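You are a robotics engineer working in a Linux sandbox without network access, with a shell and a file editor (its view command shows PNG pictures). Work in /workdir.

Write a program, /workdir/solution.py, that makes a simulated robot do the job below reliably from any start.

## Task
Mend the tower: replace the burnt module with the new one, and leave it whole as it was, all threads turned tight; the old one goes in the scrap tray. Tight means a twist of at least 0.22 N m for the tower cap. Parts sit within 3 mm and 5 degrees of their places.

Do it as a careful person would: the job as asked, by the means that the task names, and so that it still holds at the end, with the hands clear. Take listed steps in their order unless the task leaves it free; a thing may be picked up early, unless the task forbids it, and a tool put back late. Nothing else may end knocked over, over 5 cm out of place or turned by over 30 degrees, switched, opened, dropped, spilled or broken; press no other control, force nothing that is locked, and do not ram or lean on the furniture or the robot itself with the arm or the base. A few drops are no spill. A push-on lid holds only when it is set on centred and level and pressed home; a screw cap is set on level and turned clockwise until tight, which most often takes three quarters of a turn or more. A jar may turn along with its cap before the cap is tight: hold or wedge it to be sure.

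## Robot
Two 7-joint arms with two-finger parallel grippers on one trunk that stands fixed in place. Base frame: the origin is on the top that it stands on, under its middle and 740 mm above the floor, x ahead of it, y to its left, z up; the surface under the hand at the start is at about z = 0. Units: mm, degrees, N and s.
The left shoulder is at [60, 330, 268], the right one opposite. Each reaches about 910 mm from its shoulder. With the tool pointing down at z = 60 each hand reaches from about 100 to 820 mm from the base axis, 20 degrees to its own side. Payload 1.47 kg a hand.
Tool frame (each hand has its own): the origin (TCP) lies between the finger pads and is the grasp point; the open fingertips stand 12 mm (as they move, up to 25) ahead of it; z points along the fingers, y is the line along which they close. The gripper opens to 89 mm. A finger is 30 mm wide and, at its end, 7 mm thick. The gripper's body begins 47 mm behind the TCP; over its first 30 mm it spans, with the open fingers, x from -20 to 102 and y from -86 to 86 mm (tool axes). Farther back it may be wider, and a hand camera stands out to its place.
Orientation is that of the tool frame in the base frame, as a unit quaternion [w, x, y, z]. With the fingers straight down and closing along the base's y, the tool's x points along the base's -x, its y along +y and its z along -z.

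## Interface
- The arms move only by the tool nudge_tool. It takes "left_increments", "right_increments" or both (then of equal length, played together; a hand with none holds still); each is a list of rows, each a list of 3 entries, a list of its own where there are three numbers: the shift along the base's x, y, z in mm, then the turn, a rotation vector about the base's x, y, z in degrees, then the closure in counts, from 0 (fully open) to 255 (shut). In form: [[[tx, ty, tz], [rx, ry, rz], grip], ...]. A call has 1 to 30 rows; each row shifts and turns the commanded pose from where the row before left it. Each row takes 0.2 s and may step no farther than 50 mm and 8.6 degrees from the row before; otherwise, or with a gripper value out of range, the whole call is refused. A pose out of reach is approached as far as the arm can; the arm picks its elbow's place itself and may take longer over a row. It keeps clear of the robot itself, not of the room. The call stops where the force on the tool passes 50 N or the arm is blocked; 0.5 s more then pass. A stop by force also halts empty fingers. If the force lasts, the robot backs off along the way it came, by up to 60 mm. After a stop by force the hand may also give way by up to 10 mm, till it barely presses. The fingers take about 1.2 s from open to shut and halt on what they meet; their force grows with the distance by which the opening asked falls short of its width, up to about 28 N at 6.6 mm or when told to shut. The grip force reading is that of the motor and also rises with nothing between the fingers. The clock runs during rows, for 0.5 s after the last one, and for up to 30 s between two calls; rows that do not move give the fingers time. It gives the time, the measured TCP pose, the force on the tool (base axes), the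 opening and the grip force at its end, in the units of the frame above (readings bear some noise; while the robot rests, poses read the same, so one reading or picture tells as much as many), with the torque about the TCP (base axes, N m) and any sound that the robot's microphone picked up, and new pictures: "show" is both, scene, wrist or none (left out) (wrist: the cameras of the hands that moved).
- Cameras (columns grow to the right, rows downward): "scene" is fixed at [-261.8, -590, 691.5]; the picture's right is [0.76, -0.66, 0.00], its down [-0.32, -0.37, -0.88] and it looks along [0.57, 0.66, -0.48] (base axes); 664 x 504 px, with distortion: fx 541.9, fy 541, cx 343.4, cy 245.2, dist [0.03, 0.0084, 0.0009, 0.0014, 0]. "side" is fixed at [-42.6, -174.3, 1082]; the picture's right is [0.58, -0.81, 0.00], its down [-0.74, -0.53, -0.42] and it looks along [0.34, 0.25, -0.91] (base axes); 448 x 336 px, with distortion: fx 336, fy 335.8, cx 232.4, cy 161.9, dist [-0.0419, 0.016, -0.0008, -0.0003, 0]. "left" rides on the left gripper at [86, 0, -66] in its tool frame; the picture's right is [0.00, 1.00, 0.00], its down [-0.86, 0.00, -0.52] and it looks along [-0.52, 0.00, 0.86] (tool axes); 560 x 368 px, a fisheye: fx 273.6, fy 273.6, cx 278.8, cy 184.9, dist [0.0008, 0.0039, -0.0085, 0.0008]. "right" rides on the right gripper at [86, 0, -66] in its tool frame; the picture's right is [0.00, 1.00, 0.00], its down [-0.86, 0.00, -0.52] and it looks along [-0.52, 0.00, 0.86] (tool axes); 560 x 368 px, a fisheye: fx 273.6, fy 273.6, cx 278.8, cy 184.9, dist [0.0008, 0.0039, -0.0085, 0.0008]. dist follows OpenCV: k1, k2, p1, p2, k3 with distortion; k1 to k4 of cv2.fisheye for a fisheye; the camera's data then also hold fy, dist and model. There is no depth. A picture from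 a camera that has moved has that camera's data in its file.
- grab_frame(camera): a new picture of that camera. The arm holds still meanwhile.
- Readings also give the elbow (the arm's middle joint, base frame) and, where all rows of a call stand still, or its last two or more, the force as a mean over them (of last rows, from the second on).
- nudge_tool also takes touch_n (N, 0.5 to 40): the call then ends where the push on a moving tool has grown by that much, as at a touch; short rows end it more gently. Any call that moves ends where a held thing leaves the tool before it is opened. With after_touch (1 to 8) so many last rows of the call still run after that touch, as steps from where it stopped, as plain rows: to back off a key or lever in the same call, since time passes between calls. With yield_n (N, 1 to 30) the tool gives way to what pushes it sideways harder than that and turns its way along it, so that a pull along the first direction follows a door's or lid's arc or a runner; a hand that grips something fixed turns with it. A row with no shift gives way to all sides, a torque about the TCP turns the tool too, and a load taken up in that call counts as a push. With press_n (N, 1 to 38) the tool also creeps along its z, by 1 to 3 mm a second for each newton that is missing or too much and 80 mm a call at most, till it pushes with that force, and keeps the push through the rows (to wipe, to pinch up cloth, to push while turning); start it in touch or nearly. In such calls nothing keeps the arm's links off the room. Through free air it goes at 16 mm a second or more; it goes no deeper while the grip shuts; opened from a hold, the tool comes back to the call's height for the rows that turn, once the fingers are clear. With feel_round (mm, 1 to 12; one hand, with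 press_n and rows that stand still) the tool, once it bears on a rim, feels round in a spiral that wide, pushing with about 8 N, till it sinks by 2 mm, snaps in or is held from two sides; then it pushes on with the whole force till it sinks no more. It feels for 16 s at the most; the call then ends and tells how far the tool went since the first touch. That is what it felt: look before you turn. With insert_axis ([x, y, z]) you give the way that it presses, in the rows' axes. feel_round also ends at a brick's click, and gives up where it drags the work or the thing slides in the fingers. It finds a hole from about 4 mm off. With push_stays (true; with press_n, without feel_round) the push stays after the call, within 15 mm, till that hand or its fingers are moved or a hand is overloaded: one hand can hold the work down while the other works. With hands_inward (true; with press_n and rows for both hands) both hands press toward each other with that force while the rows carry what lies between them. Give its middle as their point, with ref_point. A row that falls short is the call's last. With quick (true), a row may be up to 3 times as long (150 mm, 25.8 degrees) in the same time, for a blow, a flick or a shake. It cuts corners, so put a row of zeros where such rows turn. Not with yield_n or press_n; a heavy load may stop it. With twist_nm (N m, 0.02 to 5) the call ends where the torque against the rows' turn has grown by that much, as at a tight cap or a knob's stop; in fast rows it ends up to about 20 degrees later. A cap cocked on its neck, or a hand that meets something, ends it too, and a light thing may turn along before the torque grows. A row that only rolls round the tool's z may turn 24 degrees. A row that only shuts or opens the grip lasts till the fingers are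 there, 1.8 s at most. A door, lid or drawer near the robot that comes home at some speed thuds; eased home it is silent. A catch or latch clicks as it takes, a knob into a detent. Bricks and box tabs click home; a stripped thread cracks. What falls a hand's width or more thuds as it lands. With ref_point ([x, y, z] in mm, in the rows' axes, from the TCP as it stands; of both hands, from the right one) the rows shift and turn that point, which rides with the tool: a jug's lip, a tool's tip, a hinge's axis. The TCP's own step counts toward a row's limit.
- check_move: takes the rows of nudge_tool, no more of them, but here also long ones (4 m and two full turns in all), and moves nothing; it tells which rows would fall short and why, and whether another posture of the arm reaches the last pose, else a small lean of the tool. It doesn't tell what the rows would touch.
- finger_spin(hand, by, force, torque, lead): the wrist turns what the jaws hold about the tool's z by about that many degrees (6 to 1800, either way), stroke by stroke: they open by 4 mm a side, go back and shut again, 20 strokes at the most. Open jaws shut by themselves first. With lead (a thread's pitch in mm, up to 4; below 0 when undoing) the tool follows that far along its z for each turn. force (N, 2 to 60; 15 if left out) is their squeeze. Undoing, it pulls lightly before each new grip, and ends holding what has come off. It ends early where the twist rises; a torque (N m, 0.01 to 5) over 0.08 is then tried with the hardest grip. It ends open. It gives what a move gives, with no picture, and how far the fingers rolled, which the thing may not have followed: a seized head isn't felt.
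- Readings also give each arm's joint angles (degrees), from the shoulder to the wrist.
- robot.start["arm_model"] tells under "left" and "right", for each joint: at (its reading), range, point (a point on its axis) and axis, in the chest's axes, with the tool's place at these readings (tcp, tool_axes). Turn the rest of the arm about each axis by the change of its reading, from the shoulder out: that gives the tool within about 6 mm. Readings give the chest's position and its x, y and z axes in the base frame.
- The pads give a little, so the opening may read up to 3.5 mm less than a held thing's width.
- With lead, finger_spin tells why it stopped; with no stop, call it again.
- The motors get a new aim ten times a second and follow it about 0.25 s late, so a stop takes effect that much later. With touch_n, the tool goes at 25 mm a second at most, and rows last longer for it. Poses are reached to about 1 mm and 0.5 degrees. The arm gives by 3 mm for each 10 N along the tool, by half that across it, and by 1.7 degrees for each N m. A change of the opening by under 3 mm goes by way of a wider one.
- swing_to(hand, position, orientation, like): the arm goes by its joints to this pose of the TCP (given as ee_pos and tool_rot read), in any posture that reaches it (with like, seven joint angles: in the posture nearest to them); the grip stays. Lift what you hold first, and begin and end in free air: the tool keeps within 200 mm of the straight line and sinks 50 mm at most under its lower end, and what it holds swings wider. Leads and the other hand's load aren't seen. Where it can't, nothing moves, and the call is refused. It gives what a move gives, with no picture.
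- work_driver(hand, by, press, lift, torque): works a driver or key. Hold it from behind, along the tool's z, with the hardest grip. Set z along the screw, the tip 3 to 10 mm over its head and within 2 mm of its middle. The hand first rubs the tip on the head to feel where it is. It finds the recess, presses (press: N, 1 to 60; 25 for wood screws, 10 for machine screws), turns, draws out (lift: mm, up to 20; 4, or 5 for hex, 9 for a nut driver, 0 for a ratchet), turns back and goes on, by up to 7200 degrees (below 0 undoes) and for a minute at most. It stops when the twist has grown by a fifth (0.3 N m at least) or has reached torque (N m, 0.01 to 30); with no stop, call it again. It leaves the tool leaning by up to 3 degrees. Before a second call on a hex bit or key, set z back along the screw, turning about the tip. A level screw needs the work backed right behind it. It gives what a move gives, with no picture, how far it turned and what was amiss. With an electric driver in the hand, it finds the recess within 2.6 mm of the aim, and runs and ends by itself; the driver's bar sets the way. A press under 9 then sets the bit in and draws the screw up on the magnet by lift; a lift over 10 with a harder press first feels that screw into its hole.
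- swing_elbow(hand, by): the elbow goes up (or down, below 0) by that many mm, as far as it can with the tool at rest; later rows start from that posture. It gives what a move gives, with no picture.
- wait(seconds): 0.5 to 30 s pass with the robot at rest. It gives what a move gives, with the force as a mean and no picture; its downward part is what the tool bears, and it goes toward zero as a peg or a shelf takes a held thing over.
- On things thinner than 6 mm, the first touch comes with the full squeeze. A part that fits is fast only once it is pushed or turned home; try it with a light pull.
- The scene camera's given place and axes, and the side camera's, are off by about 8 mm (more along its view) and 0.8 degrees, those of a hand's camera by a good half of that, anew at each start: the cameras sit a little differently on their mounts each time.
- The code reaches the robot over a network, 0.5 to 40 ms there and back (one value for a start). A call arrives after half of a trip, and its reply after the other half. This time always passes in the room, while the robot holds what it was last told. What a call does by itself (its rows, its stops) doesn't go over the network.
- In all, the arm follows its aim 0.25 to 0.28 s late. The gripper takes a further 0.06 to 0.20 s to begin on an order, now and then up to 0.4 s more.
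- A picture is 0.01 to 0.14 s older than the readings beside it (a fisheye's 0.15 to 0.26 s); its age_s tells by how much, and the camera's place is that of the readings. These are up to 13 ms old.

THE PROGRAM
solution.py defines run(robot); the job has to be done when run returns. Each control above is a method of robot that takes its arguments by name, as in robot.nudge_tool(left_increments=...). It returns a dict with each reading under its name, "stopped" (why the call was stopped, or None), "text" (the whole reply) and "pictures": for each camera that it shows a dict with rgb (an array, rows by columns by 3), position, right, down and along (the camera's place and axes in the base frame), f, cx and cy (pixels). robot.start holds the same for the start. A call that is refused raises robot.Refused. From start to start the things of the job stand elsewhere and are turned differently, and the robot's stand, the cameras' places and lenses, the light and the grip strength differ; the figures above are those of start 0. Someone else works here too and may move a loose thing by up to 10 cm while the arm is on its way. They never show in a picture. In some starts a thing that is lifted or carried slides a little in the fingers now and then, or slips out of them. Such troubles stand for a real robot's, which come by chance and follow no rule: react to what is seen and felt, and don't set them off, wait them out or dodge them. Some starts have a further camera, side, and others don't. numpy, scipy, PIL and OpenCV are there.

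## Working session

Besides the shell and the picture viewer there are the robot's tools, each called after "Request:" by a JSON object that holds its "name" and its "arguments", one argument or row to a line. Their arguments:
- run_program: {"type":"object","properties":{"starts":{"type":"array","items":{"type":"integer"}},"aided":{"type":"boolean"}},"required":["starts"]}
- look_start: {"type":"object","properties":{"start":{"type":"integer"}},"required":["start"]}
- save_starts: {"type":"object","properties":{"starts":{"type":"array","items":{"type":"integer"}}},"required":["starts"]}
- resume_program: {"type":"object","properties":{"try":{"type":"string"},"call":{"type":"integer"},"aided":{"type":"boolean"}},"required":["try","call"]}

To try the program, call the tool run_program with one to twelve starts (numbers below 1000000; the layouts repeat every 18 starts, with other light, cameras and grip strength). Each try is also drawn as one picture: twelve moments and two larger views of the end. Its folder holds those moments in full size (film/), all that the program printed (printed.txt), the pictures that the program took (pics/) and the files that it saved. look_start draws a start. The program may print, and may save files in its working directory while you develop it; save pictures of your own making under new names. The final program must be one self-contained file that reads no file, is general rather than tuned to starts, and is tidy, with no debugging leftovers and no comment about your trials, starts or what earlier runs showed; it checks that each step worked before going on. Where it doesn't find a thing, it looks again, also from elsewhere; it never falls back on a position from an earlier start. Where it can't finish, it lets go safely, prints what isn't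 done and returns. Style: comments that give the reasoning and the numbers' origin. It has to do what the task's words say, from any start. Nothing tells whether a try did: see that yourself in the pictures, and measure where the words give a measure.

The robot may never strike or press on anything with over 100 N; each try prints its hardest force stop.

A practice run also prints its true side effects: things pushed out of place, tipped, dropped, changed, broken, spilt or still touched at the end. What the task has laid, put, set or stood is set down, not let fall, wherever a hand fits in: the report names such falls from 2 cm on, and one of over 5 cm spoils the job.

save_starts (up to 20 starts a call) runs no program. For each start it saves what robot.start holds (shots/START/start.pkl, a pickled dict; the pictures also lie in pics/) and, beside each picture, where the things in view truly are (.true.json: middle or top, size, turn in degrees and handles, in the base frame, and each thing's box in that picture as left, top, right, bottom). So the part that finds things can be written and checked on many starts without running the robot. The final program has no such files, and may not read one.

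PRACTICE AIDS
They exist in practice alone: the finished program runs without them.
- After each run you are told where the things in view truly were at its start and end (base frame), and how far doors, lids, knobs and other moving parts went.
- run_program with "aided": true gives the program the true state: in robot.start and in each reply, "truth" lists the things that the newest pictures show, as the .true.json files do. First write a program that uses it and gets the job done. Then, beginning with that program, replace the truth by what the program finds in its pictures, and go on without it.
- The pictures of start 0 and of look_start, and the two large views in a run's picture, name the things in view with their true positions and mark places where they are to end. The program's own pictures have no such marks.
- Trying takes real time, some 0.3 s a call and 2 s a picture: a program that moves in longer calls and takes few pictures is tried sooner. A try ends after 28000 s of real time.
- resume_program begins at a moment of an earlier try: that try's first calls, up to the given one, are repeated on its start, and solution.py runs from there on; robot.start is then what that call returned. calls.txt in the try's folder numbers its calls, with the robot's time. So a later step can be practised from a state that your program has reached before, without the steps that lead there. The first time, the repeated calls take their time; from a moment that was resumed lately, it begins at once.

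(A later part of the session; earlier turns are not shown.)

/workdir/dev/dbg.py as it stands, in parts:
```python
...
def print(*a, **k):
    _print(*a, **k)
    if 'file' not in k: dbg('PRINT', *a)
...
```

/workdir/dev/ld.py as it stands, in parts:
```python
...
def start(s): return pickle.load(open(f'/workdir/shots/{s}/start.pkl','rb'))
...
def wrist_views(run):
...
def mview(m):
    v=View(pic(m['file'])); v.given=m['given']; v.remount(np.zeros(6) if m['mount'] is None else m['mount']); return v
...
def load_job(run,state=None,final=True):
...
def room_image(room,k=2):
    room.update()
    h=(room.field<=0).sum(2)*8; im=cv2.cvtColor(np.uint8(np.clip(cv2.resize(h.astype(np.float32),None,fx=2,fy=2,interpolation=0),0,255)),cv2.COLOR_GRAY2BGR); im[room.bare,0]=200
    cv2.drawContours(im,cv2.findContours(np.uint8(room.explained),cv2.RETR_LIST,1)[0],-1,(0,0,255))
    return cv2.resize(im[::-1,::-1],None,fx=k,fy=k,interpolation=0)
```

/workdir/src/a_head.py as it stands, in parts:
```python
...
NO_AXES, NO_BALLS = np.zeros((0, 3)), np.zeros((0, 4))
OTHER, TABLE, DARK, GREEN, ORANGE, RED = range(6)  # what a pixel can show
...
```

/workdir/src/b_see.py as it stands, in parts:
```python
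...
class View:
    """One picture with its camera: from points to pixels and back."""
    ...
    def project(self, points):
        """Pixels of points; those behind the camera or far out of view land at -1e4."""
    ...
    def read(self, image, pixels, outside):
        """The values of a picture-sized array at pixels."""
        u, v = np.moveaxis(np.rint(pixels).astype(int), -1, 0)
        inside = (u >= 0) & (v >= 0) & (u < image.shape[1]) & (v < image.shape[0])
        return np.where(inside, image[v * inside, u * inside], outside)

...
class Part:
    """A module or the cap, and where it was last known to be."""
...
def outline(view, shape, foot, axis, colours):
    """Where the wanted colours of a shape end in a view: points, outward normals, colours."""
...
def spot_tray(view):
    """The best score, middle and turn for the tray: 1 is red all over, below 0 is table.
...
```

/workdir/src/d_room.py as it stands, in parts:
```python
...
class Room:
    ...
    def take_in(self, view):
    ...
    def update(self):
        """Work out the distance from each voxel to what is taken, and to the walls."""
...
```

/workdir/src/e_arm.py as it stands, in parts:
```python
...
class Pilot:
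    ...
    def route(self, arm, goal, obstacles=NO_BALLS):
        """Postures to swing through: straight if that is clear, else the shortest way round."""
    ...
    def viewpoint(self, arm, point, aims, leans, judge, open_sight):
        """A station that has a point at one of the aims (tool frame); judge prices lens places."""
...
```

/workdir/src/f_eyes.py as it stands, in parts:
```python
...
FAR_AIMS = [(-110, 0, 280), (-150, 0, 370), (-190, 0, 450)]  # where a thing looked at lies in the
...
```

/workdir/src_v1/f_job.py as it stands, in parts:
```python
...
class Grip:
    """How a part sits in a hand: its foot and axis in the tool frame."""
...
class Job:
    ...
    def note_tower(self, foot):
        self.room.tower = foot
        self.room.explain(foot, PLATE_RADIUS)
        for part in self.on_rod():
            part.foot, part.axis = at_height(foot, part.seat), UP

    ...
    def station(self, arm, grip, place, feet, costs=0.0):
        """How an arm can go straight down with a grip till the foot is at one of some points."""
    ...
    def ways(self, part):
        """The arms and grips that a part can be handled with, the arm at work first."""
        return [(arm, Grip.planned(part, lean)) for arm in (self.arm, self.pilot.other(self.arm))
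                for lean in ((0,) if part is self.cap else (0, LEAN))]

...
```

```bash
        arm.settle(at_height(self.room.tower, ROD_TOP + 3) - orientation @ arm.grip.foot, orientation)
        dbg(self.check_hold(), 'over rod', part.foot - self.room.tower)
        arm.lower(0, beyond=self.check_hold() - depth + 6, touch=4)
        dbg(self.check_hold(), 'on rod', part.foot - self.room.tower, arm.read('ft_force'))
        for _ in range(2):
            if self.check_hold() > depth:
                arm.play([np.zeros(6)] * 2, press_n=6, feel_round=5, insert_axis=[0, 0, -1])
                dbg(self.check_hold(), 'felt', part.foot - self.room.tower, self.rig.reading['text'][-300:])
        if self.check_hold() > depth:
            arm.grip.slid = np.inf  # so it is set down and taken anew
            raise Retry(f"the {part.name} did not go over the rod")

    def slide_on(self, orientation):
        arm, part = self.arm, self.arm.grip.part
        self.find_rod(orientation, 113)  # a bore that is off catches at 127 or, less so, at 118
        line = arm.position
        for _ in range(6):
            arm.lower(self.check_hold() - part.seat, beyond=6, touch=5)
            dbg(self.check_hold(), 'slide', part.foot - self.room.tower, arm.read('ft_force'), self.rig.reading['stopped'])
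            if self.check_hold() < part.seat + 2:
                break
            arm.go(at_height(line, arm.position[2] + 2))  # it binds: ease it and go on
        if self.check_hold() > part.seat + 8:
            arm.grip.slid = np.inf
            raise Retry(f"the {part.name} does not slide down the rod")
        self.let_go("lost")
        self.spot_on_rod(arm.view(), part)

    # -------------------------------------------------------------------------- the thread

    def regrip_cap(self, orientation, back):
        """Let go of the cap, turn back, and take it again, centred."""
        arm, cap = self.arm, self.cap
        arm.set_fingers(AJAR)
        arm.roll(back)
        arm.settle(cap.foot + Grip.planned(cap, 0).foot[2] * UP, orientation, 0.7)
        arm.set_fingers(SHUT)
        if not arm.holds_part():
            cap.place = "lost"
            raise Retry("the cap is not in the fingers")

    def unscrew(self, station, grip):
        """Turn the cap anticlockwise stroke by stroke, till a light pull lifts it."""
        arm, cap, sweep = self.arm, self.cap, STROKE_STEP * (len(station.positions) - 3)
        self.tight = False
        if arm.lower(arm.position[2] - cap.foot[2] - grip.foot[2]):
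            raise Retry("the hand met something on its way down to the cap")
        turned, free = sweep, cap.seat + CAP_LOOSE + 0.1
        for _ in range(int(360 * (THREAD_TURNS + 3) / sweep)):
            self.regrip_cap(station.orientations[-1], -turned)
            turned = arm.roll(sweep, THREAD_PITCH)
            cap.foot[2] = min(cap.foot[2] + turned / 360 * THREAD_PITCH, free)
            dbg('undo', turned, cap.foot[2], arm.position, arm.read('ft_force'), arm.posture)
            if cap.foot[2] >= free and not arm.go(arm.position + 14 * UP, pace=1.5, touch_n=8):
                arm.grip, cap.place = grip, "hand"
                return
        raise Trouble("the cap does not come off")

    def screw_on(self, station, orientation):
        """Set the cap on its thread and turn it clockwise, stroke by stroke, till it is tight."""
        arm, cap, sweep = self.arm, self.cap, STROKE_STEP * (len(station.positions) - 3)
        idle = arm.twist(4)
        self.find_rod(orientation, cap.seat + CAP_LOOSE + 2)
        arm.grip, cap.place, cap.axis = None, "rod", UP
        cap.foot = at_height(self.room.tower, cap.seat + CAP_LOOSE)
        total = turned = 0.0
        snug = False
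        while total < 360 * (THREAD_TURNS + 2) and not self.tight:
            if total:
                self.regrip_cap(station.orientations[0], turned)
            if snug:  # from here the twist grows by 0.016 N m a degree: go on in small steps
                turned = 0.0
                for _ in range(12):
                    turned += arm.roll(-5)
                    dbg('  step', turned, arm.twist() - idle)
                    self.tight = arm.twist() - idle > TIGHT - 0.05 and arm.twist(4) - idle > TIGHT
                    if self.tight:
                        break
            else:
                turned = arm.roll(-sweep, THREAD_PITCH, twist_nm=0.15)
            snug = self.rig.reading["stopped"] or arm.twist() - idle > 0.15
            total += max(turned, 5)
            cap.foot[2] = max(cap.seat + CAP_LOOSE - total / 360 * THREAD_PITCH, cap.seat)
            dbg('do up', turned, total, arm.twist() - idle, arm.position, arm.read('ft_force'), self.rig.reading['stopped'])
        self.free_hands()
        cap.place = "lost"
        self.spot_on_rod(arm.view(), cap)
        # A cap that binds early, or stands high, is cocked; it comes off again for a fresh start.
        self.tight &= total > 360 * (THREAD_TURNS - 1) and cap.foot[2] < cap.seat + 2.5


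def run(robot):
    job = Job(robot)
    steps = [("find the tower, the new module and the scrap tray", job.survey),
             ("choose an arm", job.choose_arm),
             ("unscrew the cap", job.bring, job.cap, "table"),
             ("take off the red module", job.bring, job.red, "table"),
             ("take off the orange module", job.bring, job.orange, "table"),
             ("put the burnt module in the scrap tray", job.bring, job.burnt, "tray"),
             ("fit the new module", job.bring, job.new, "rod"),
             ("put the orange module back", job.bring, job.orange, "rod"),
             ("put the red module back", job.bring, job.red, "rod"),
             ("screw the cap on tight", job.bring, job.cap, "rod")]
    for index, (_, *step) in enumerate(steps):
        try:
            dbg('==', steps[index][0])
            job.persist(*step)
        except Trouble as trouble:
            job.give_up()
            print(f"Stopped: {trouble}. Not done: {'; '.join(name for name, *_ in steps[index:])}.")
            return
    print("The tower is mended.")
EOF
cat > /tmp/e.py <<'EOF'
exec(open('/workdir/dev/ed.py').read())
sub('a_head.py','from dataclasses import dataclass','from contextlib import suppress\nfrom dataclasses import dataclass')
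sub('a_head.py','''# The map of the table top''','''# An upright hand's palm meets the rod's tip with the TCP at z = 86. To hold the lowest module
# the hand leans by 32 degrees, camera down: the rod then passes beside the gripper's body.
# Beyond 38 degrees the camera would come too near the table.
PALM_STOP, LEAN, MOST_LEAN = 86.0, 32.0, 38.0

# The map of the table top''')
sub('g_job.py','''

@dataclass
class Grip''','''STROKE_STEP = 30.0  # degrees between the poses at which a turning stroke is checked for room


@dataclass
class Grip''')
sub('d_room.py','''    def prospects(''','''    def openness(self, point):
        """The distance from a point to the nearest space that counts as taken."""
        self.update()
        return self.field[tuple(np.rint((point - FLOOR[0, 0]) / self.STEP).astype(int))]

    def in_tray(self, point):
        return self.tray is not None and box_distance(point - self.tray, self.tray_yaw) < -10

    def floor_at(self, point):
        return TRAY_FLOOR * self.in_tray(point)

    def prospects(''')
sub('b_see.py','def fit_mount(views, shape, foot, colours):','def fit_mount(views, shape, foot, axis, colours):')
sub('b_see.py','and where an upright shape stands.','and where a shape stands.')
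sub('b_see.py','match_edges(view, shape, foot, UP, colours, reach) for view in views','match_edges(view, shape, foot, axis, colours, reach) for view in views')
span('b_see.py','def spot_tower(','def box_distance','''def best_of(finds):
    """The find with the highest score; finds are tuples of score, place and attitude."""
    return max(finds, key=lambda find: find[0], default=(0.0, None, None))


def fit_resting(views, part, point, axis):
    """Score, foot and axis of a part that rests about over a point, with about that axis."""
    height = RADIUS if abs(axis[2]) < 0.5 else part.height / 2
    foot = point + height * UP - axis * part.height / 2
    foot, axis = fit_pose(views, part.shape, foot, axis, (part.colour, DARK), LEVEL,
                          UP[None] if height == RADIUS else NO_AXES)
    return np.mean([likeness(v, part.shape, foot, axis, part.colour) for v in views]), foot, axis


def spot_tower(view, shape):
    """The best score, from 0 to 1, and place for the whole tower in a view."""
    colours, found = (GREEN, ORANGE, RED), []
    for point in patches(view, ORANGE, 73):
        # The patch lies on the near side, about 19 mm short of the axis.
        foot = at_height(point, 0) + 19 * unit(at_height(point - view.position, 0))
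        if table_around(view, foot, PLATE_RADIUS + 15) > 0.25:
            foot = fit_pose([view], shape, foot, UP, colours, LEVEL)[0]
            score = np.median([likeness(view, shape, foot, UP, colour) for colour in colours])
            found.append((score, foot, UP))
    return best_of(found)


def spot_tray(view):
    """The best score, middle and turn for the tray: 1 is red all over, below 0 is table.

    A cell lies under the tray if both the floor and the rim's height there look red. What
    hides the tray is neither red nor table, and so does not count.
    """
    low, high = (view.labels_at(FLOOR + z * UP) for z in (2, TRAY_SIZE[2] - 2))
    evidence = np.float32((low == RED) & (high == RED)) - ((low == TABLE) | (high == TABLE))
    cells, yaws = np.moveaxis(np.mgrid[-20:21, -20:21], 0, -1) * CELL, np.arange(0, 180, 6.0)
    boxes = [np.clip(0.5 - box_distance(cells, yaw) / CELL, 0, 1) for yaw in yaws]
    scores = np.array([cv2.filter2D(evidence, -1, box / box.sum()) for box in boxes])
    best = np.unravel_index(np.argmax(scores), scores.shape)
    return scores[best], FLOOR[best[1:]], yaws[best[0]]


''')
sub('a_head.py','TRAY_YAWS = np.arange(0, 180, 6.0)\n','')
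EOF
python3 /tmp/e.py
python3 - <<'EOF'
s=open('/workdir/dev/dbg.py').read()
s=s.replace('''    _hold(self); p = self.arm.grip.part''','''    z = _hold(self); p = self.arm.grip.part''').replace('''Job.check_hold = _h''','''    return z
Job.check_hold = _h
_note = Job.note_part
def _n(self, p, foot, axis):
    _note(self, p, foot, axis)
    for t in _S['truth'] or []:
        if p.name in t['name']: dbg('   TRUTH-seen', p.name, np.array(t['centre']) - p.centre, 'tilt', t.get('tilt'), p.tilt)
Job.note_part = _n''')
open('/workdir/dev/dbg.py','w').write(s)
EOF
./build.sh dev; python3 -m pyflakes solution.py 2>&1 | head
```

```text
1776 solution.py
python3.13: No module named pyflakes
```

Request:
{"name": "run_program", "arguments": {
  "starts": [13,7],
  "aided": true
}}

```text
start 13: the program ran to its end; ended at 104 s after 62 calls; force stops 0; side effects: none; picture: runs/013_start13/film.png
truly, at the start (base frame, mm): new module middle [15.0, 105.0, 19.0], turned -20.0 degrees; orange module middle [40.0, -200.0, 72.0], turned 90.0 degrees; red module middle [40.0, -200.0, 104.0], turned 90.0 degrees; tower cap middle [40.0, -200.0, 128.0], turned 90.0 degrees; burnt module middle [40.0, -200.0, 41.0], turned 90.0 degrees; scrap top [50.0, -490.0, 4.0], turned 90.0 degrees
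truly, at the end (base frame, mm): new module middle [15.0, 105.0, 19.0], turned -20.0 degrees; orange module middle [40.0, -200.0, 72.0], turned 90.0 degrees; red module middle [40.0, -200.0, 104.0], turned 90.0 degrees; tower cap middle [40.0, -200.0, 128.0], turned 90.0 degrees; burnt module middle [40.0, -200.0, 41.0], turned 90.0 degrees; scrap top [50.0, -490.0, 4.0], turned 90.0 degrees; notebook middle [-120.0, 350.0, 7.0], turned 84.0 degrees
Stopped: the scrap tray cannot be found. Not done: find the tower, the new module and the scrap tray; choose an arm; unscrew the cap; take off the red module; take off the orange module; put the burnt module in the scrap tray; fit the new module; put the orange module back; put the red module back; screw the cap on tight.
sim 104 s, 62 calls, real 93 s, cpu 33 s

start 7: the program ran to its end; ended at 475 s after 329 calls; force stops 0; side effects: none; picture: runs/013_start7/film.png
truly, at the start (base frame, mm): new module middle [270.0, 212.0, 19.0], turned 62.0 degrees; orange module middle [260.0, 300.0, 72.0], turned -90.0 degrees; red module middle [260.0, 300.0, 104.0], turned -90.0 degrees; tower cap middle [260.0, 300.0, 128.0], turned -90.0 degrees; burnt module middle [260.0, 300.0, 41.0], turned -90.0 degrees; scrap top [250.0, 590.0, 4.0], turned -90.0 degrees; tower leaflet middle [452.0, 365.0, 133.0], turned -87.0 degrees; scrap tray middle [250.0, 590.0, 15.0], turned -90.0 degrees
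truly, at the end (base frame, mm): new module middle [270.0, 212.0, 19.0], turned 62.0 degrees; orange module middle [251.0, -50.0, 19.0], turned 140.0 degrees; red module middle [50.0, 151.0, 19.0], turned 60.0 degrees; tower cap middle [450.0, 0.0, 11.0], turned -56.0 degrees; burnt module middle [244.0, 586.0, 23.0], turned 131.0 degrees; scrap top [250.0, 590.0, 4.0], turned -90.0 degrees; tower leaflet middle [452.0, 365.0, 133.0], turned -87.0 degrees
Trying again: the cap did not come to rest at the height expected.
Trying again: the cap did not come to rest at the height expected.
Trying again: the cap did not come to rest at the height expected.
Trying again: the cap did not come to rest at the height expected.
Trying again: the left arm found no clear route.
Trying again: the left arm found no clear route.
Trying again: no hand can get at the new module.
Trying again: no hand can get at the new module.
Trying again: no hand can get at the new module.
Trying again: no hand can get at the new module.
Trying again: no hand can get at the new module.
Trying again: no hand can get at the new module.
Trying again: no hand can get at the new module.
Trying again: no hand can get at the new module.
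Trying again: no hand can get at the new module.
Trying again: no hand can get at the new module.
Stopped: ten attempts at one step failed. Not done: fit the new module; put the orange module back; put the red module back; screw the cap on tight.
sim 475 s, 329 calls, real 394 s, cpu 48 s
```

```bash
cd /workdir; grep -v "swing" runs/013_start13/log.txt | cut -c1-200 | head -30; echo; grep -v "swing\|undo" runs/013_start7/log.txt | cut -c1-170 | head -90
```

```text
[0 0s] == find the tower, the new module and the scrap tray
[9 15s] search tower [  40.3  -185.99   20.  ] 0.77 [array([  41.13, -196.53,    0.  ]), array([0., 0., 1.])]
[27 53s] search scrap tray [ 0.  0. 20.] 0.0 [array([-315., -325.,    0.]), np.float64(30.0)]
[32 61s] search scrap tray [300.   0.  20.] 0.0 [array([ 175., -725.,    0.]), np.float64(102.0)]
[40 74s] search scrap tray [ 360. -295.   20.] 0.06 [array([  45., -490.,    0.]), np.float64(90.0)]
[44 80s] search scrap tray [360. 295.  20.] 0.0 [array([220., 995.,   0.]), np.float64(78.0)]
[49 84s] search scrap tray [-315. -250.   20.] 0.92 [array([  55., -490.,    0.]), np.float64(90.0)]
[54 92s] search scrap tray [ 150. -140.   20.] 0.14 [array([  45., -495.,    0.]), np.float64(90.0)]
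[60 104s] search scrap tray [150. 140.  20.] 0.06 [array([  50., -350.,    0.]), np.float64(90.0)]
[62 104s] PRINT Stopped: the scrap tray cannot be found. Not done: find the tower, the new module and the scrap tray; choose an arm; unscrew the cap; take off the red module; take off the orange modul

[0 0s] == find the tower, the new module and the scrap tray
[7 10s] search tower [265.2  290.18  20.  ] 0.76 [array([268.51, 293.01,   0.  ]), array([0., 0., 1.])]
[17 26s] search scrap tray [255. 580.  20.] 0.92 [array([245., 585.,   0.]), np.float64(90.0)]
[23 36s] search new module [275.02 201.96  20.  ] 0.79 [array([263.64, 210.69,   0.  ]), array([0., 0., 1.])]
[23 36s]    TRUTH-seen new module [6.36 1.31 0.5 ] tilt 0 0
[23 36s] room at [268.51 293.01   0.  ] 67.08
[26 40s] room at [263.64 210.69   0.  ] 94.34
[29 43s] room at [245. 585.   0.] 73.48
[34 49s] room at [268.51 293.01   0.  ] 90.55
[37 53s] room at [263.64 210.69   0.  ] 123.69
[40 56s] room at [245. 585.   0.] 73.48
[43 61s] == choose an arm
[43 61s] arm left [None, np.float64(6.3), np.float64(4.0), None]
[43 61s] arm right [np.float64(5.9), np.float64(5.7), None, None]
[43 61s] == unscrew the cap
[43 61s] way cap right 0.0 5.89 3.98
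[67 97s] calib right [ 6.75 -3.3  -6.62 -0.82  0.63 -0.5 ] [259.73 300.07   0.  ] 0.74
[67 97s] way cap right 0.0 5.55 3.75
[130 200s] grip cap dfoot [-1.01 -0.16  2.03] dang 11.07 shares [0.42 0.43] open 50.0
[133 203s] grip cap dfoot [ 0.38 -0.03 -1.16] dang 11.42 shares [0.39 0.49] open 50.0
[139 211s] grip cap dfoot [ 0.43 -0.01 -1.21] dang 11.57 shares [0.49 0.69] open 50.0
[139 211s] SLID 11.57
[141 212s]    TRUTH-model [-0.99  0.47 -1.31] tilt 0 11.37
[141 212s] grip cap dfoot [ 0. -0.  0.] dang 0.01 shares [0.69 0.69] open 50.0
[145 215s]    TRUTH-model [-0.23  0.76 -2.08] tilt 11 0.26
[145 215s] grip cap dfoot [-0.05 -0.02  0.04] dang 0.05 shares [0.7 0.7] open 50.0
[146 216s]    TRUTH-model [-0.74  0.48 -1.7 ] tilt 11 0.3
[147 219s]    TRUTH-model [-0.84  0.68 -1.8 ] tilt 11 0.3
[147 219s] set down cap 6.5 [ 0.  -0.3 -0.2]
[147 219s] PRINT Trying again: the cap did not come to rest at the height expected.
[150 222s]    TRUTH-model [-0.24 -0.02 -1.8 ] tilt 11 0.3
[150 222s] grip cap dfoot [0.05 0.   0.02] dang 0.58 shares [0.69 0.71] open 50.0
[154 225s]    TRUTH-model [ 0.02  0.2  -2.  ] tilt 11 0.16
[154 225s] grip cap dfoot [ 0.02 -0.04  0.01] dang 0.41 shares [0.68 0.68] open 50.0
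[155 226s]    TRUTH-model [-0.53  0.98 -1.8 ] tilt 11 0.17
[156 229s]    TRUTH-model [-0.43  0.18 -1.8 ] tilt 11 0.17
[156 229s] set down cap 6.5 [ 0.  -0.1  0.1]
[156 229s] PRINT Trying again: the cap did not come to rest at the height expected.
[159 232s]    TRUTH-model [-0.43  0.68 -1.8 ] tilt 11 0.17
[159 232s] grip cap dfoot [ 0.11 -0.02 -0.03] dang 0.72 shares [0.69 0.69] open 50.0
[163 235s]    TRUTH-model [-0.27 -0.   -2.3 ] tilt 11 0.24
[163 235s] grip cap dfoot [ 0.06  0.01 -0.04] dang 0.45 shares [0.72 0.72] open 50.0
[164 236s]    TRUTH-model [ 0.23  1.02 -1.57] tilt 10 0.37
[165 239s]    TRUTH-model [ 0.03  0.42 -2.37] tilt 9 0.37
[165 239s] set down cap 6.07 [1.1 0.8 0.3]
[165 239s] PRINT Trying again: the cap did not come to rest at the height expected.
[168 242s]    TRUTH-model [-0.07  0.42 -1.77] tilt 9 0.37
[168 242s] grip cap dfoot [ 0.25  0.   -0.11] dang 1.45 shares [0.69 0.69] open 50.0
[173 246s]    TRUTH-model [ 0.83  0.09 -1.88] tilt 10 0.23
[173 246s] grip cap dfoot [ 0.26  0.01 -0.15] dang 1.31 shares [0.65 0.65] open 50.0
[174 248s]    TRUTH-model [ 0.11  0.57 -1.73] tilt 10 0.49
[175 251s]    TRUTH-model [ 0.41  0.77 -1.33] tilt 10 0.49
[175 251s] set down cap 6.03 [-0.6  0.4  0.6]
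[175 251s] PRINT Trying again: the cap did not come to rest at the height expected.
[178 254s]    TRUTH-model [ 0.11  0.27 -1.63] tilt 10 0.49
[178 254s] grip cap dfoot [ 0.37  0.02 -0.19] dang 1.88 shares [0.66 0.66] open 50.0
[182 257s]    TRUTH-model [-0.08  0.98 -1.99] tilt 9 0.08
[182 257s] grip cap dfoot [ 0.43 -0.02 -0.04] dang 2.29 shares [0.51 0.56] open 50.0
[183 259s]    TRUTH-model [-0.41  0.94 -2.18] tilt 9 0.16
[184 262s]    TRUTH-model [-0.41  0.14 -1.88] tilt 5 0.15
[184 262s] set down cap 4.58 [ 0.2  0.1 -0.1]
[189 267s] refresh cap 0.96 [450.39  -0.02   0.  ] [0. 0. 1.] [450.42  -0.11   4.58]
[189 267s]    TRUTH-seen cap [-0.39  0.02  1.  ] tilt 0 0
[189 267s] == take off the red module
[189 267s] way red module right 0.0 2.62 5.96
[198 281s] grip red module dfoot [ 1.16 -0.05 -1.9 ] dang 1.41 shares [0.45 0.64] open 49.8
[201 285s] grip red module dfoot [ 0.16  0.08 -0.34] dang 0.28 shares [0.63 0.63] open 49.8
[207 296s] grip red module dfoot [-0.14  0.13  0.2 ] dang 0.11 shares [0.67 0.7 ] open 49.8
[209 300s] set down red module 0.5 [ 0.5 -0.8  0.8]
[214 306s] refresh red module 0.84 [ 50.12 150.44   0.  ] [0. 0. 1.] [ 50.64 150.57   0.5 ]
[214 306s]    TRUTH-seen red module [-0.12  0.56  0.5 ] tilt 0 0
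[214 306s] == take off the orange module
[214 306s] way orange module right 0.0 2.85 None
[214 306s] way orange module right 32.0 2.44 4.26
[225 325s] grip orange module dfoot [ 1.31 -0.04 -1.3 ] dang 1.07 shares [0.29 0.65] open 49.0
[228 329s] grip orange module dfoot [-0.16  0.01  0.12] dang 0.11 shares [0.72 0.74] open 49.0
[233 334s] grip orange module dfoot [-0.18  0.06 -0.02] dang 0.41 shares [0.58 0.6 ] open 49.0
[235 339s] set down orange module 0.2 [-0.1 -0.2  0.4]
[240 344s] refresh orange module 0.96 [250.69 -48.58   0.  ] [0. 0. 1.] [250.63 -49.87   0.2 ]
[240 344s]    TRUTH-seen orange module [ 0.31 -1.42  0.5 ] tilt 0 0
[240 344s] == put the burnt module in the scrap tray
[240 344s] way burnt module right 32.0 2.63 None
[240 344s] way burnt module left 32.0 3.38 4.99
[261 373s] calib left [-3.86  1.73 -2.13 -0.11 -0.08 -0.43] [259.65 300.58   0.  ] 0.74
[261 373s] way burnt module left 32.0 3.24 4.56
[274 392s] grip burnt module dfoot [-0.77 -0.17  2.44] dang 0.73 shares [0.07 0.43] open 48.8
[277 397s] grip burnt module dfoot [-1.07  0.07  0.22] dang 1.8 shares [0.39 0.53] open 48.8
[277 397s] SLID 1.8
[277 397s] PRINT Trying again: the left arm found no clear route.
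[279 407s] grip burnt module dfoot [ 0.04  0.02 -0.04] dang 0.04 shares [0.52 0.52] open 48.8
```

```bash
cd /workdir; cat > dev/ih.py <<'EOF'
# in-hand pictures with planned (yellow) and pictured (magenta) outlines: run calls...
exec(open('dev/ld.py').read())
run=sys.argv[1]; W=wrist_views(run); ims=[]
for c in sys.argv[2:]:
    m=W[int(c)]; v=mview(m); im=cv2.resize(np.uint8(255*(v.rgb[:,:,::-1]/255)**0.7),None,fx=2,fy=2,interpolation=cv2.INTER_CUBIC)
    name,foot,axis,pict=m['grip']; col=DARK if name=='cap' else {'re':RED,'or':ORANGE}.get(name[:2],GREEN); p=Part(name,col,0)
    for (f,a),cc in [((foot,axis),(0,255,255))]+([(pict[:2],(255,0,255))] if pict else []):
        P,_,_=outline(v,p.shape,m['tcp']+m['R']@f,m['R']@a,(col,DARK))
        for q in v.project(P): cv2.circle(im,tuple(np.int32(q*2+1)),1,cc,-1)
    ims.append(im[100:600,260:860])
while len(ims)%3: ims.append(ims[0]*0)
cv2.imwrite('v/m.png',np.vstack([np.hstack(ims[i:i+3]) for i in range(0,len(ims),3)]))
EOF
ls runs/013_start7/pics | grep png | tr '\n' ' '; python3 dev/ih.py runs/013_start7 130 139 184 198 225 274
```

```text
000_left.png 000_right.png 000_scene.png 000_side.png 008_right.png 012_right.png 017_right.png 021_left.png 028_left.png 032_left.png 035_left.png 041_left.png 045_left.png 048_left.png 052_left.png 063_right.png 068_right.png 074_right.png 079_right.png 082_right.png 158_right.png 161_right.png 168_right.png 170_right.png 174_right.png 180_right.png 184_right.png 189_right.png 194_right.png 199_right.png 204_right.png 210_right.png 214_right.png 222_right.png 232_right.png 235_right.png 242_right.png 249_right.png 261_right.png 265_right.png 270_right.png 277_right.png 282_left.png 289_left.png 293_left.png 297_left.png 300_left.png 314_left.png 317_left.png 319_left.png 322_left.png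 330_left.png 338_left.png 343_left.png 346_left.png 349_left.png 352_left.png 355_left.png 359_left.png 362_left.png 366_left.png 369_left.png 372_left.png Traceback (most recent call last):
  File "/workdir/dev/ih.py", line 5, in <module>
    m=W[int(c)]; v=mview(m); im=cv2.resize(np.uint8(255*(v.rgb[:,:,::-1]/255)**0.7),None,fx=2,fy=2,interpolation=cv2.INTER_CUBIC)
      ~^^^^^^^^
KeyError: 130
```

View /workdir/v/m.png

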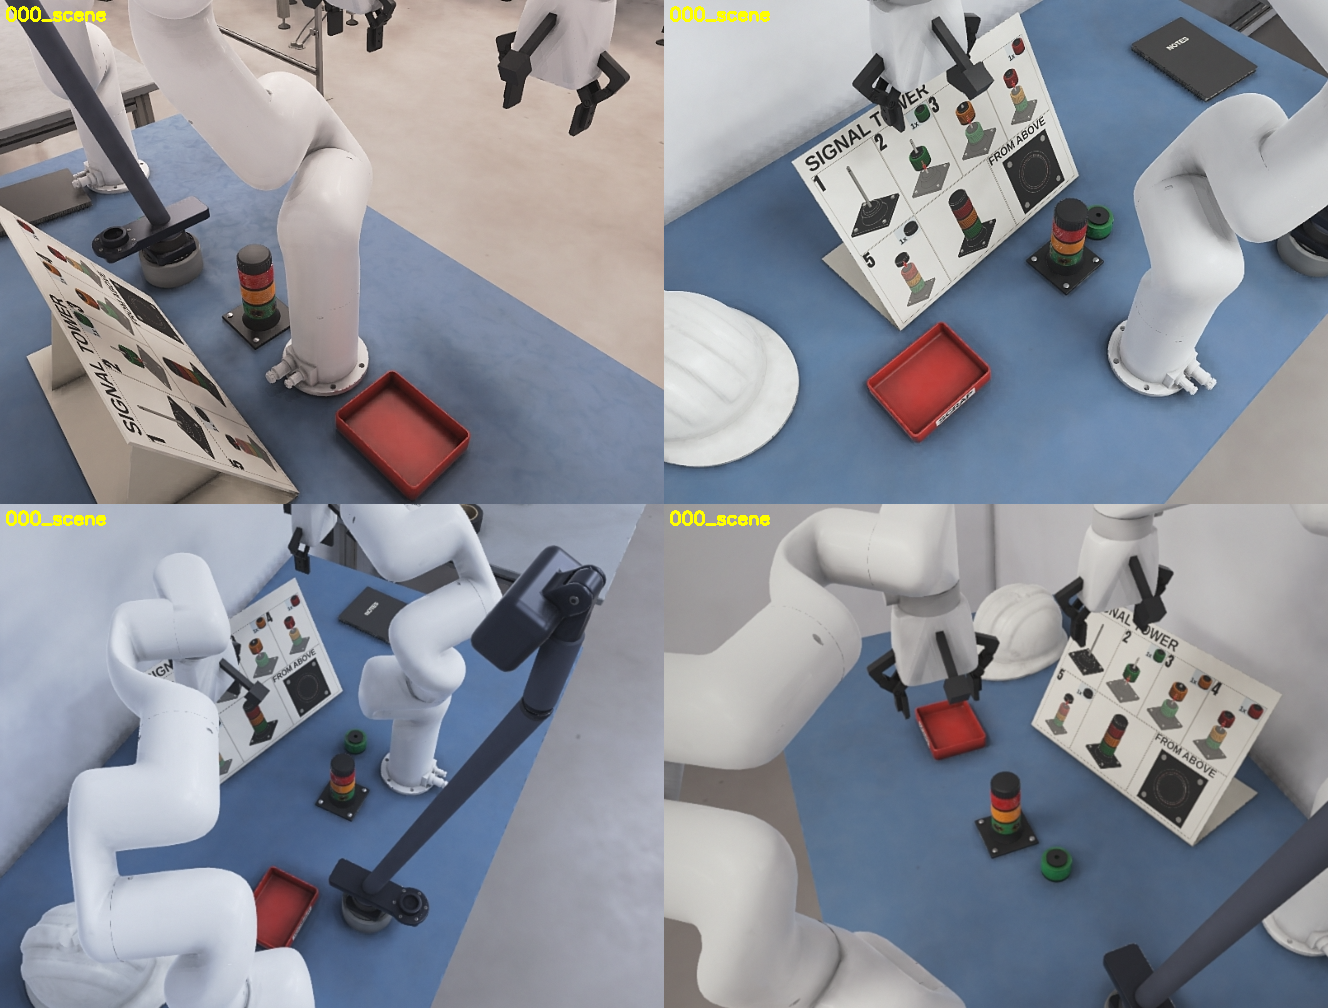

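```bash
cd /workdir; head -14 runs/013_start7/calls.txt | cut -c1-120; sed -i 's/for m,f in zip(out,fs): m\[.file.\]=f; D\[.*\]=m/for m,f in zip(out,fs): m["file"]=f; D[m["call"]]=m/' dev/ld.py; python3 dev/ih.py runs/013_start7 130 139 184 198 225 274 2>&1 | tail -1;  python3 dev/ih.py runs/013_start7 130 139 182 198 225 274
```

```text
1 1.4 s nudge_tool
2 2.5 s nudge_tool
3 5.7 s swing_to
4 7.4 s swing_to
5 8.5 s swing_to
6 9.7 s wait
7 9.7 s grab_frame
8 13.2 s swing_to
9 14.4 s wait
10 14.4 s grab_frame
11 17.9 s swing_to
12 18.8 s swing_to
13 20.0 s wait
14 20.0 s grab_frame
KeyError: 184
```

View /workdir/v/m.png

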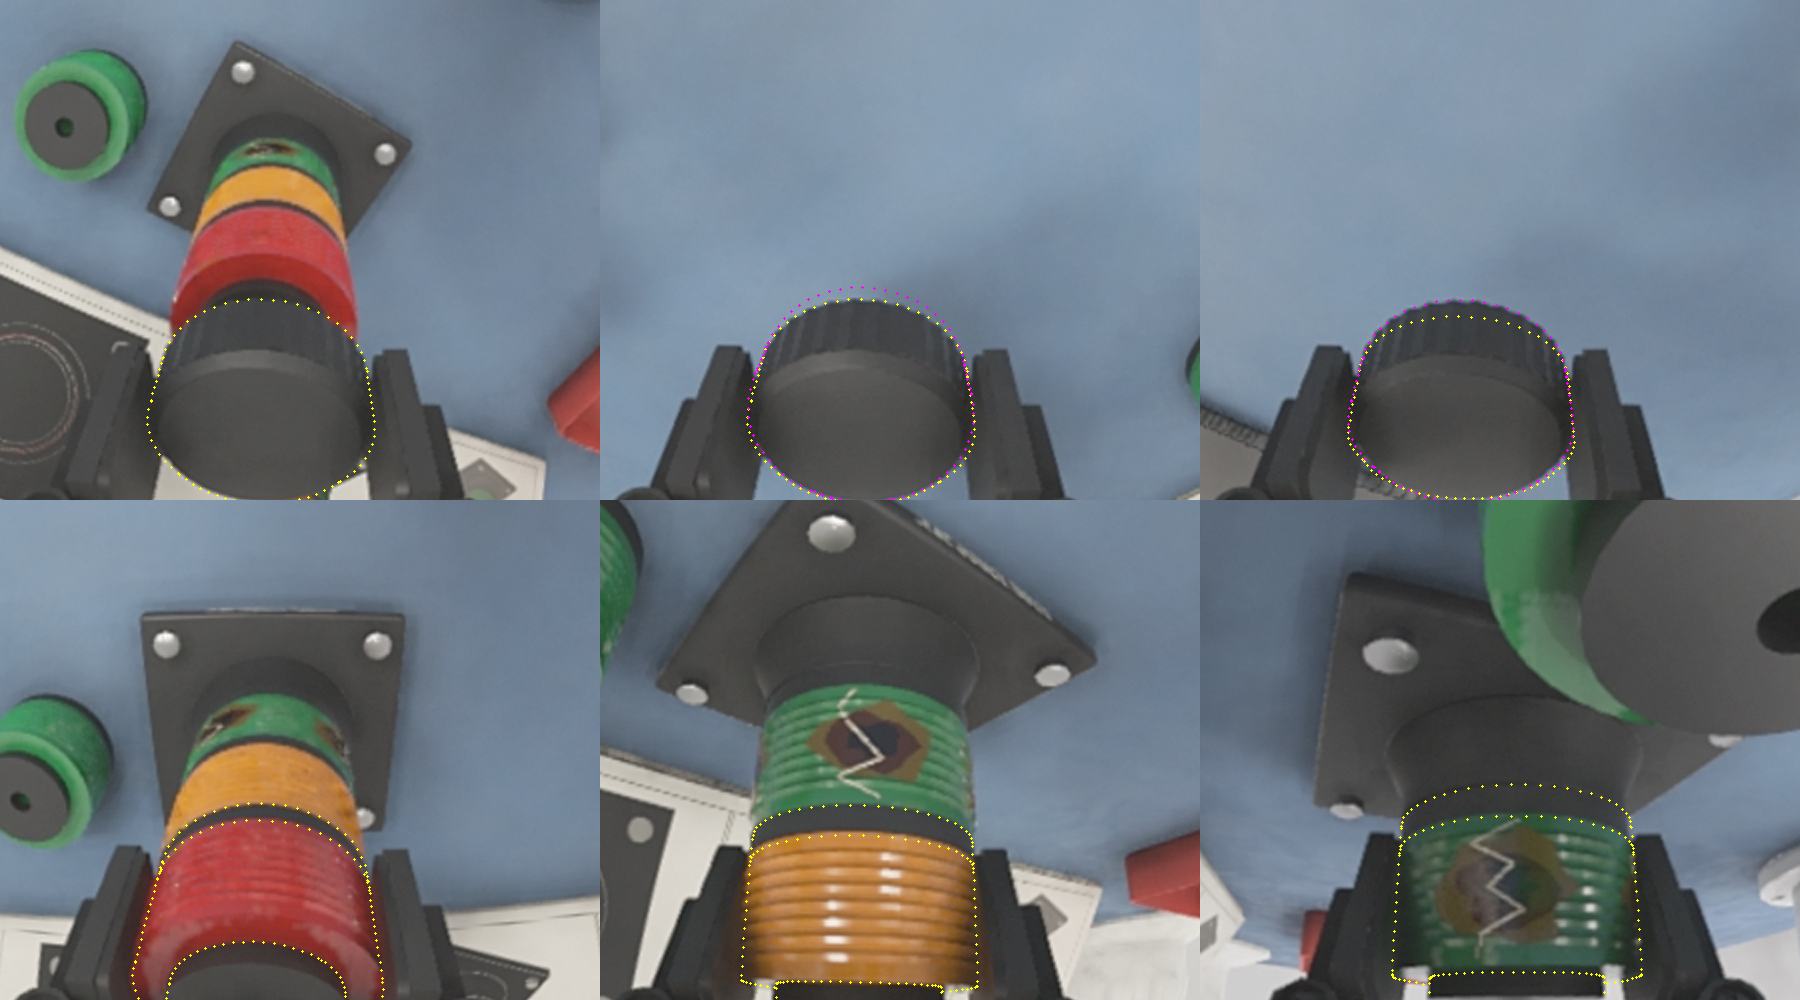

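```bash
cd /workdir; cat > /tmp/p.py <<'EOF'
exec(open('dev/ld.py').read())
ims=[]
for run in ('runs/013_start7','runs/013_start13'):
    j=load_job(run); im=room_image(j.room,3); 
    hull=np.uint8(cv2.resize(np.uint8(j.room.field[:,:,-1]>0),None,fx=6,fy=6,interpolation=0))[::-1,::-1]; cv2.drawContours(im,cv2.findContours(hull.copy(),cv2.RETR_LIST,1)[0],-1,(0,255,0))
    ims.append(im[150:900,100:1100])
cv2.imwrite('v/m.png',np.hstack(ims))
j=load_job('runs/013_start7'); r=j.room; r.update()
h=r.taken.sum(2)
for x in range(420,130,-20): print(x,' '.join('%2d'%h[(x+500)//10,(y+1000)//10] for y in range(420,60,-20)))
print(j.new.foot)
EOF
python3 /tmp/p.py; grep swing runs/013_start7/log.txt | sed -n '8,20p' | cut -c1-120
```

```text
420 15 15 14 14 14 14 17 17 13 13 13 13 12 12  3  0  0  0
400 11 11 10 10 10 10 11 10 10 10  9  9  9  8  1  0  0  0
380  8  7  7  7  7  6  8  7  6  6  6  5  5  5  0  0  0  0
360  4  3  3  3  2  2  1  1  0  0  0  0  0  0  0  0  0  0
340  0  0  0  0  0  0  0  0  0  0  0  0  0  0  0  0  1  0
320  0  0  0  0  0  0  0  0  0  0  0  0  0  0  0  0  0  0
300  0  0  0  0  0  0  0  0  0  0  0  0  0  0  0  0  0  0
280  0  0  0  0  0  0  0  0  0  0  0  0  0  0  0  0  0  0
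260  0  0  0  0  0  0  0  0  0  0  0  0  0  0  0  0  0  0
240  0  0  0  0  0  0  0  0  0  0  0  0  0  0  0  0  0  0
220  0  0  0  0  0  0  0  0  0  0  0  0  0  0  0  0  0  0
200  0  0  0  0  0  0  0  0  0  0  0  0  0  0  0  0  0  0
180  0  0  0  0  0  0  0  0  0  0  0  0  0  0  0  0  0  0
160  0  0  0  0  0  0  0  0  0  0  0  0  0  0  0  0  0  0
140  0  0  0  0  0  0  0  0  0  0  0  0  0  0  0  0  0  0
[263.64 210.69   0.  ]
[18 29s]   swing right [223.  23. 542.] [ 22.   6.  40.  57.   9. 124. 103.] 
[19 31s]   swing right [ 342. -102.  683.] [-48.  -9.  66.  40.  15. 119.  55.] 
[20 33s]   swing right [ 294. -285.  569.] [-79. -41.  30.  76.  28. 137. -21.] off 5
[21 34s]   swing left [220. 107. 300.] [ 90. -46. -24. 139. -17.  85. -46.] 
[24 39s]   swing left [413. 332. 390.] [ 91. -56. -48. 109. -41. 111.  58.] off 5
[27 42s]   swing left [468. 266. 358.] [116. -56. -63.  95. -42. 113.  64.] off 4
[30 44s]   swing left [440. 351. 382.] [115. -31. -94.  79. -17. 125.  44.] 
[31 46s]   swing left [401. 455. 346.] [ 101.    2. -125.   97.    5.  108.  -14.] off 8
[32 48s]   swing left [294. 585. 416.] [  87.   35. -157.  116.   27.   92.  -71.] 
[35 52s]   swing left [473. 348. 358.] [  79.   34. -108.   96.   29.  104.  -15.] 
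[38 55s]   swing left [339. 341. 390.] [  82.   70. -144.  117.   40.  122.    0.] 
[41 60s]   swing left [273. 479. 300.] [  96.   55. -149.  140.   25.   91. -140.] 
[44 65s]   swing left [296. 399. 382.] [  99.   51. -138.  117.   13.  111. -117.] 
```

View /workdir/v/m.png

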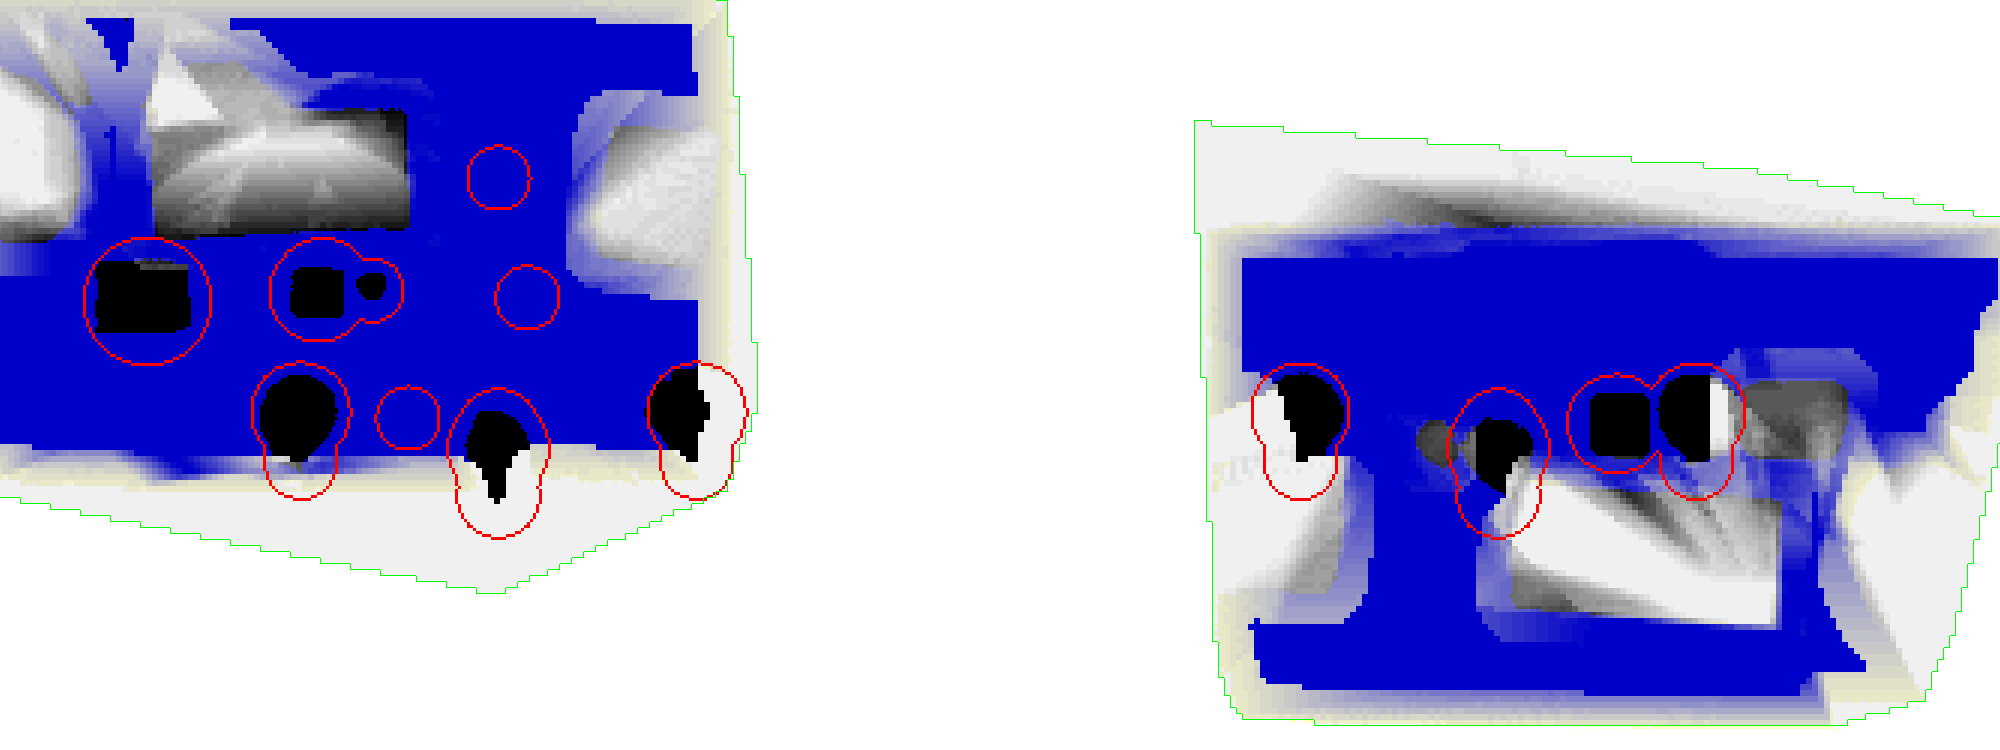

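```bash
cd /workdir; cat > /tmp/p.py <<'EOF'
exec(open('dev/ld.py').read())
j=load_job('runs/013_start7'); 
for arm,g in j.ways(j.new,0):
    s=j.station(arm,g,'table',[j.new.foot]); print(arm.side,g.lean,s and s.cost)
Grip.balls=property(lambda s: NO_BALLS)
for arm,g in j.ways(j.new,0):
    s=j.station(arm,g,'table',[j.new.foot]); print('no load',arm.side,g.lean,s and s.cost)
run='runs/013_start13'
j=load_job(run,0,False); 
for p in j.rig.robot.start['pictures'].values(): v=View(p); j.room.take_in(v); print(spot_tray(v))
for m in list(wrist_views(run).values())[:3]: j.room.take_in(mview(m))
j.note_tower(np.array([41,-196.,0]),[])
for arm in j.arms:
  for sight in (True,False):
    s=j.pilot.viewpoint(arm,np.array([50,-490,20.]),FAR_AIMS,(0,-15,15),lambda l:0,sight); print(arm.side,sight,s and (s.cost,s.positions,s.postures))
    if s:
        try: print(len(j.pilot.route(arm,s.postures[0])))
        except Retry as e: print(e)
EOF
python3 /tmp/p.py; sed -n 3,16p runs/013_start13/log.txt | cut -c1-150
```

```text
left 0.0 None
left 32.0 None
right 0.0 None
right 32.0 None
no load left 0.0 4.574651793994892
no load left 32.0 3.1645776269127954
no load right 0.0 2.899166906523772
no load right 32.0 4.224776575903006
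(np.float32(0.9303079), array([  50., -485.,    0.]), np.float64(90.0))
(np.float32(3.3811152e-16), array([ -350., -1000.,     0.]), np.float64(78.0))
(np.float32(3.330669e-16), array([ 255., -620.,    0.]), np.float64(42.0))
(np.float32(0.5267423), array([  50., -510.,    0.]), np.float64(90.0))
left True (np.float64(4.6700687574873445), array([[ 176.37, -363.63,  261.99]]), array([[ 80.46,  45.89,  -9.  ,  47.87,  19.8 ,  79.54, 117.17]]))
3
left False (np.float64(3.3813434144449714), array([[ 170.33, -281.59,  338.57]]), array([[ 58.32,  21.46,  23.39,  76.47,   1.41,  72.21, 139.12]]))
3
right True (np.float64(3.340207141062794), array([[ 176.37, -616.37,  261.99]]), array([[-47.17, -21.29, -14.66, 129.97,  -9.19,  85.36, -13.25]]))
3
right False (np.float64(2.7080107601137287), array([[   7.46, -514.56,  416.22]]), array([[-104.7 ,  -59.85,    5.96,  131.33,   -6.14,   98.38,   47.34]]))
2
[4 8s]   swing left [405. 368. 451.] [-47. -24.  28. 100.  11. 102. -99.] 
[5 9s]   swing left [405. 368. 391.] [ -46.  -28.   28.  113.   13.   92. -101.] 
[6 10s]   swing right [ 354. -423.  419.] [-55. -33.  23. 112.  13.  99. 147.] 
[7 14s]   swing right [252.  26. 405.] [-58. -51.  65.  80.  44. 129. -25.] 
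[9 15s] search tower [  40.3  -185.99   20.  ] 0.77 [array([  41.13, -196.53,    0.  ]), array([0., 0., 1.])]
[10 18s]   swing right [ 304. -239.  512.] [-88. -43.  48.  76.  25. 146. -32.] off 4
[11 19s]   swing right [ 179. -345.  581.] [-120.  -38.   29.   71.    8.  164.  -42.] off 5
[12 22s]   swing right [ 250. -317.  339.] [-109.  -86.   34.  126.   30.  139.  -55.] off 12
[15 28s]   swing right [ 276. -423.  546.] [-117.  -32.   41.   74.   25.  146.  -24.] 
[16 30s]   swing right [ 286. -523.  571.] [-118.   10.   91.   52.   -4.  142.   63.] off 5
[17 32s]   swing right [ 317. -357.  571.] [-119.   30.  149.   75.  -20.  129.  108.] 
[18 33s]   swing right [ 317. -357.  511.] [-121.   40.  151.   94.  -21.  120.  113.] 
[19 35s]   swing left [336. 105. 490.] [-42. -20.  62.  77.  11. 119. -33.] 
[20 38s]   swing left [  75. -197.  319.] [-27. -23. 108.  91.   7.  80.  82.] 
```

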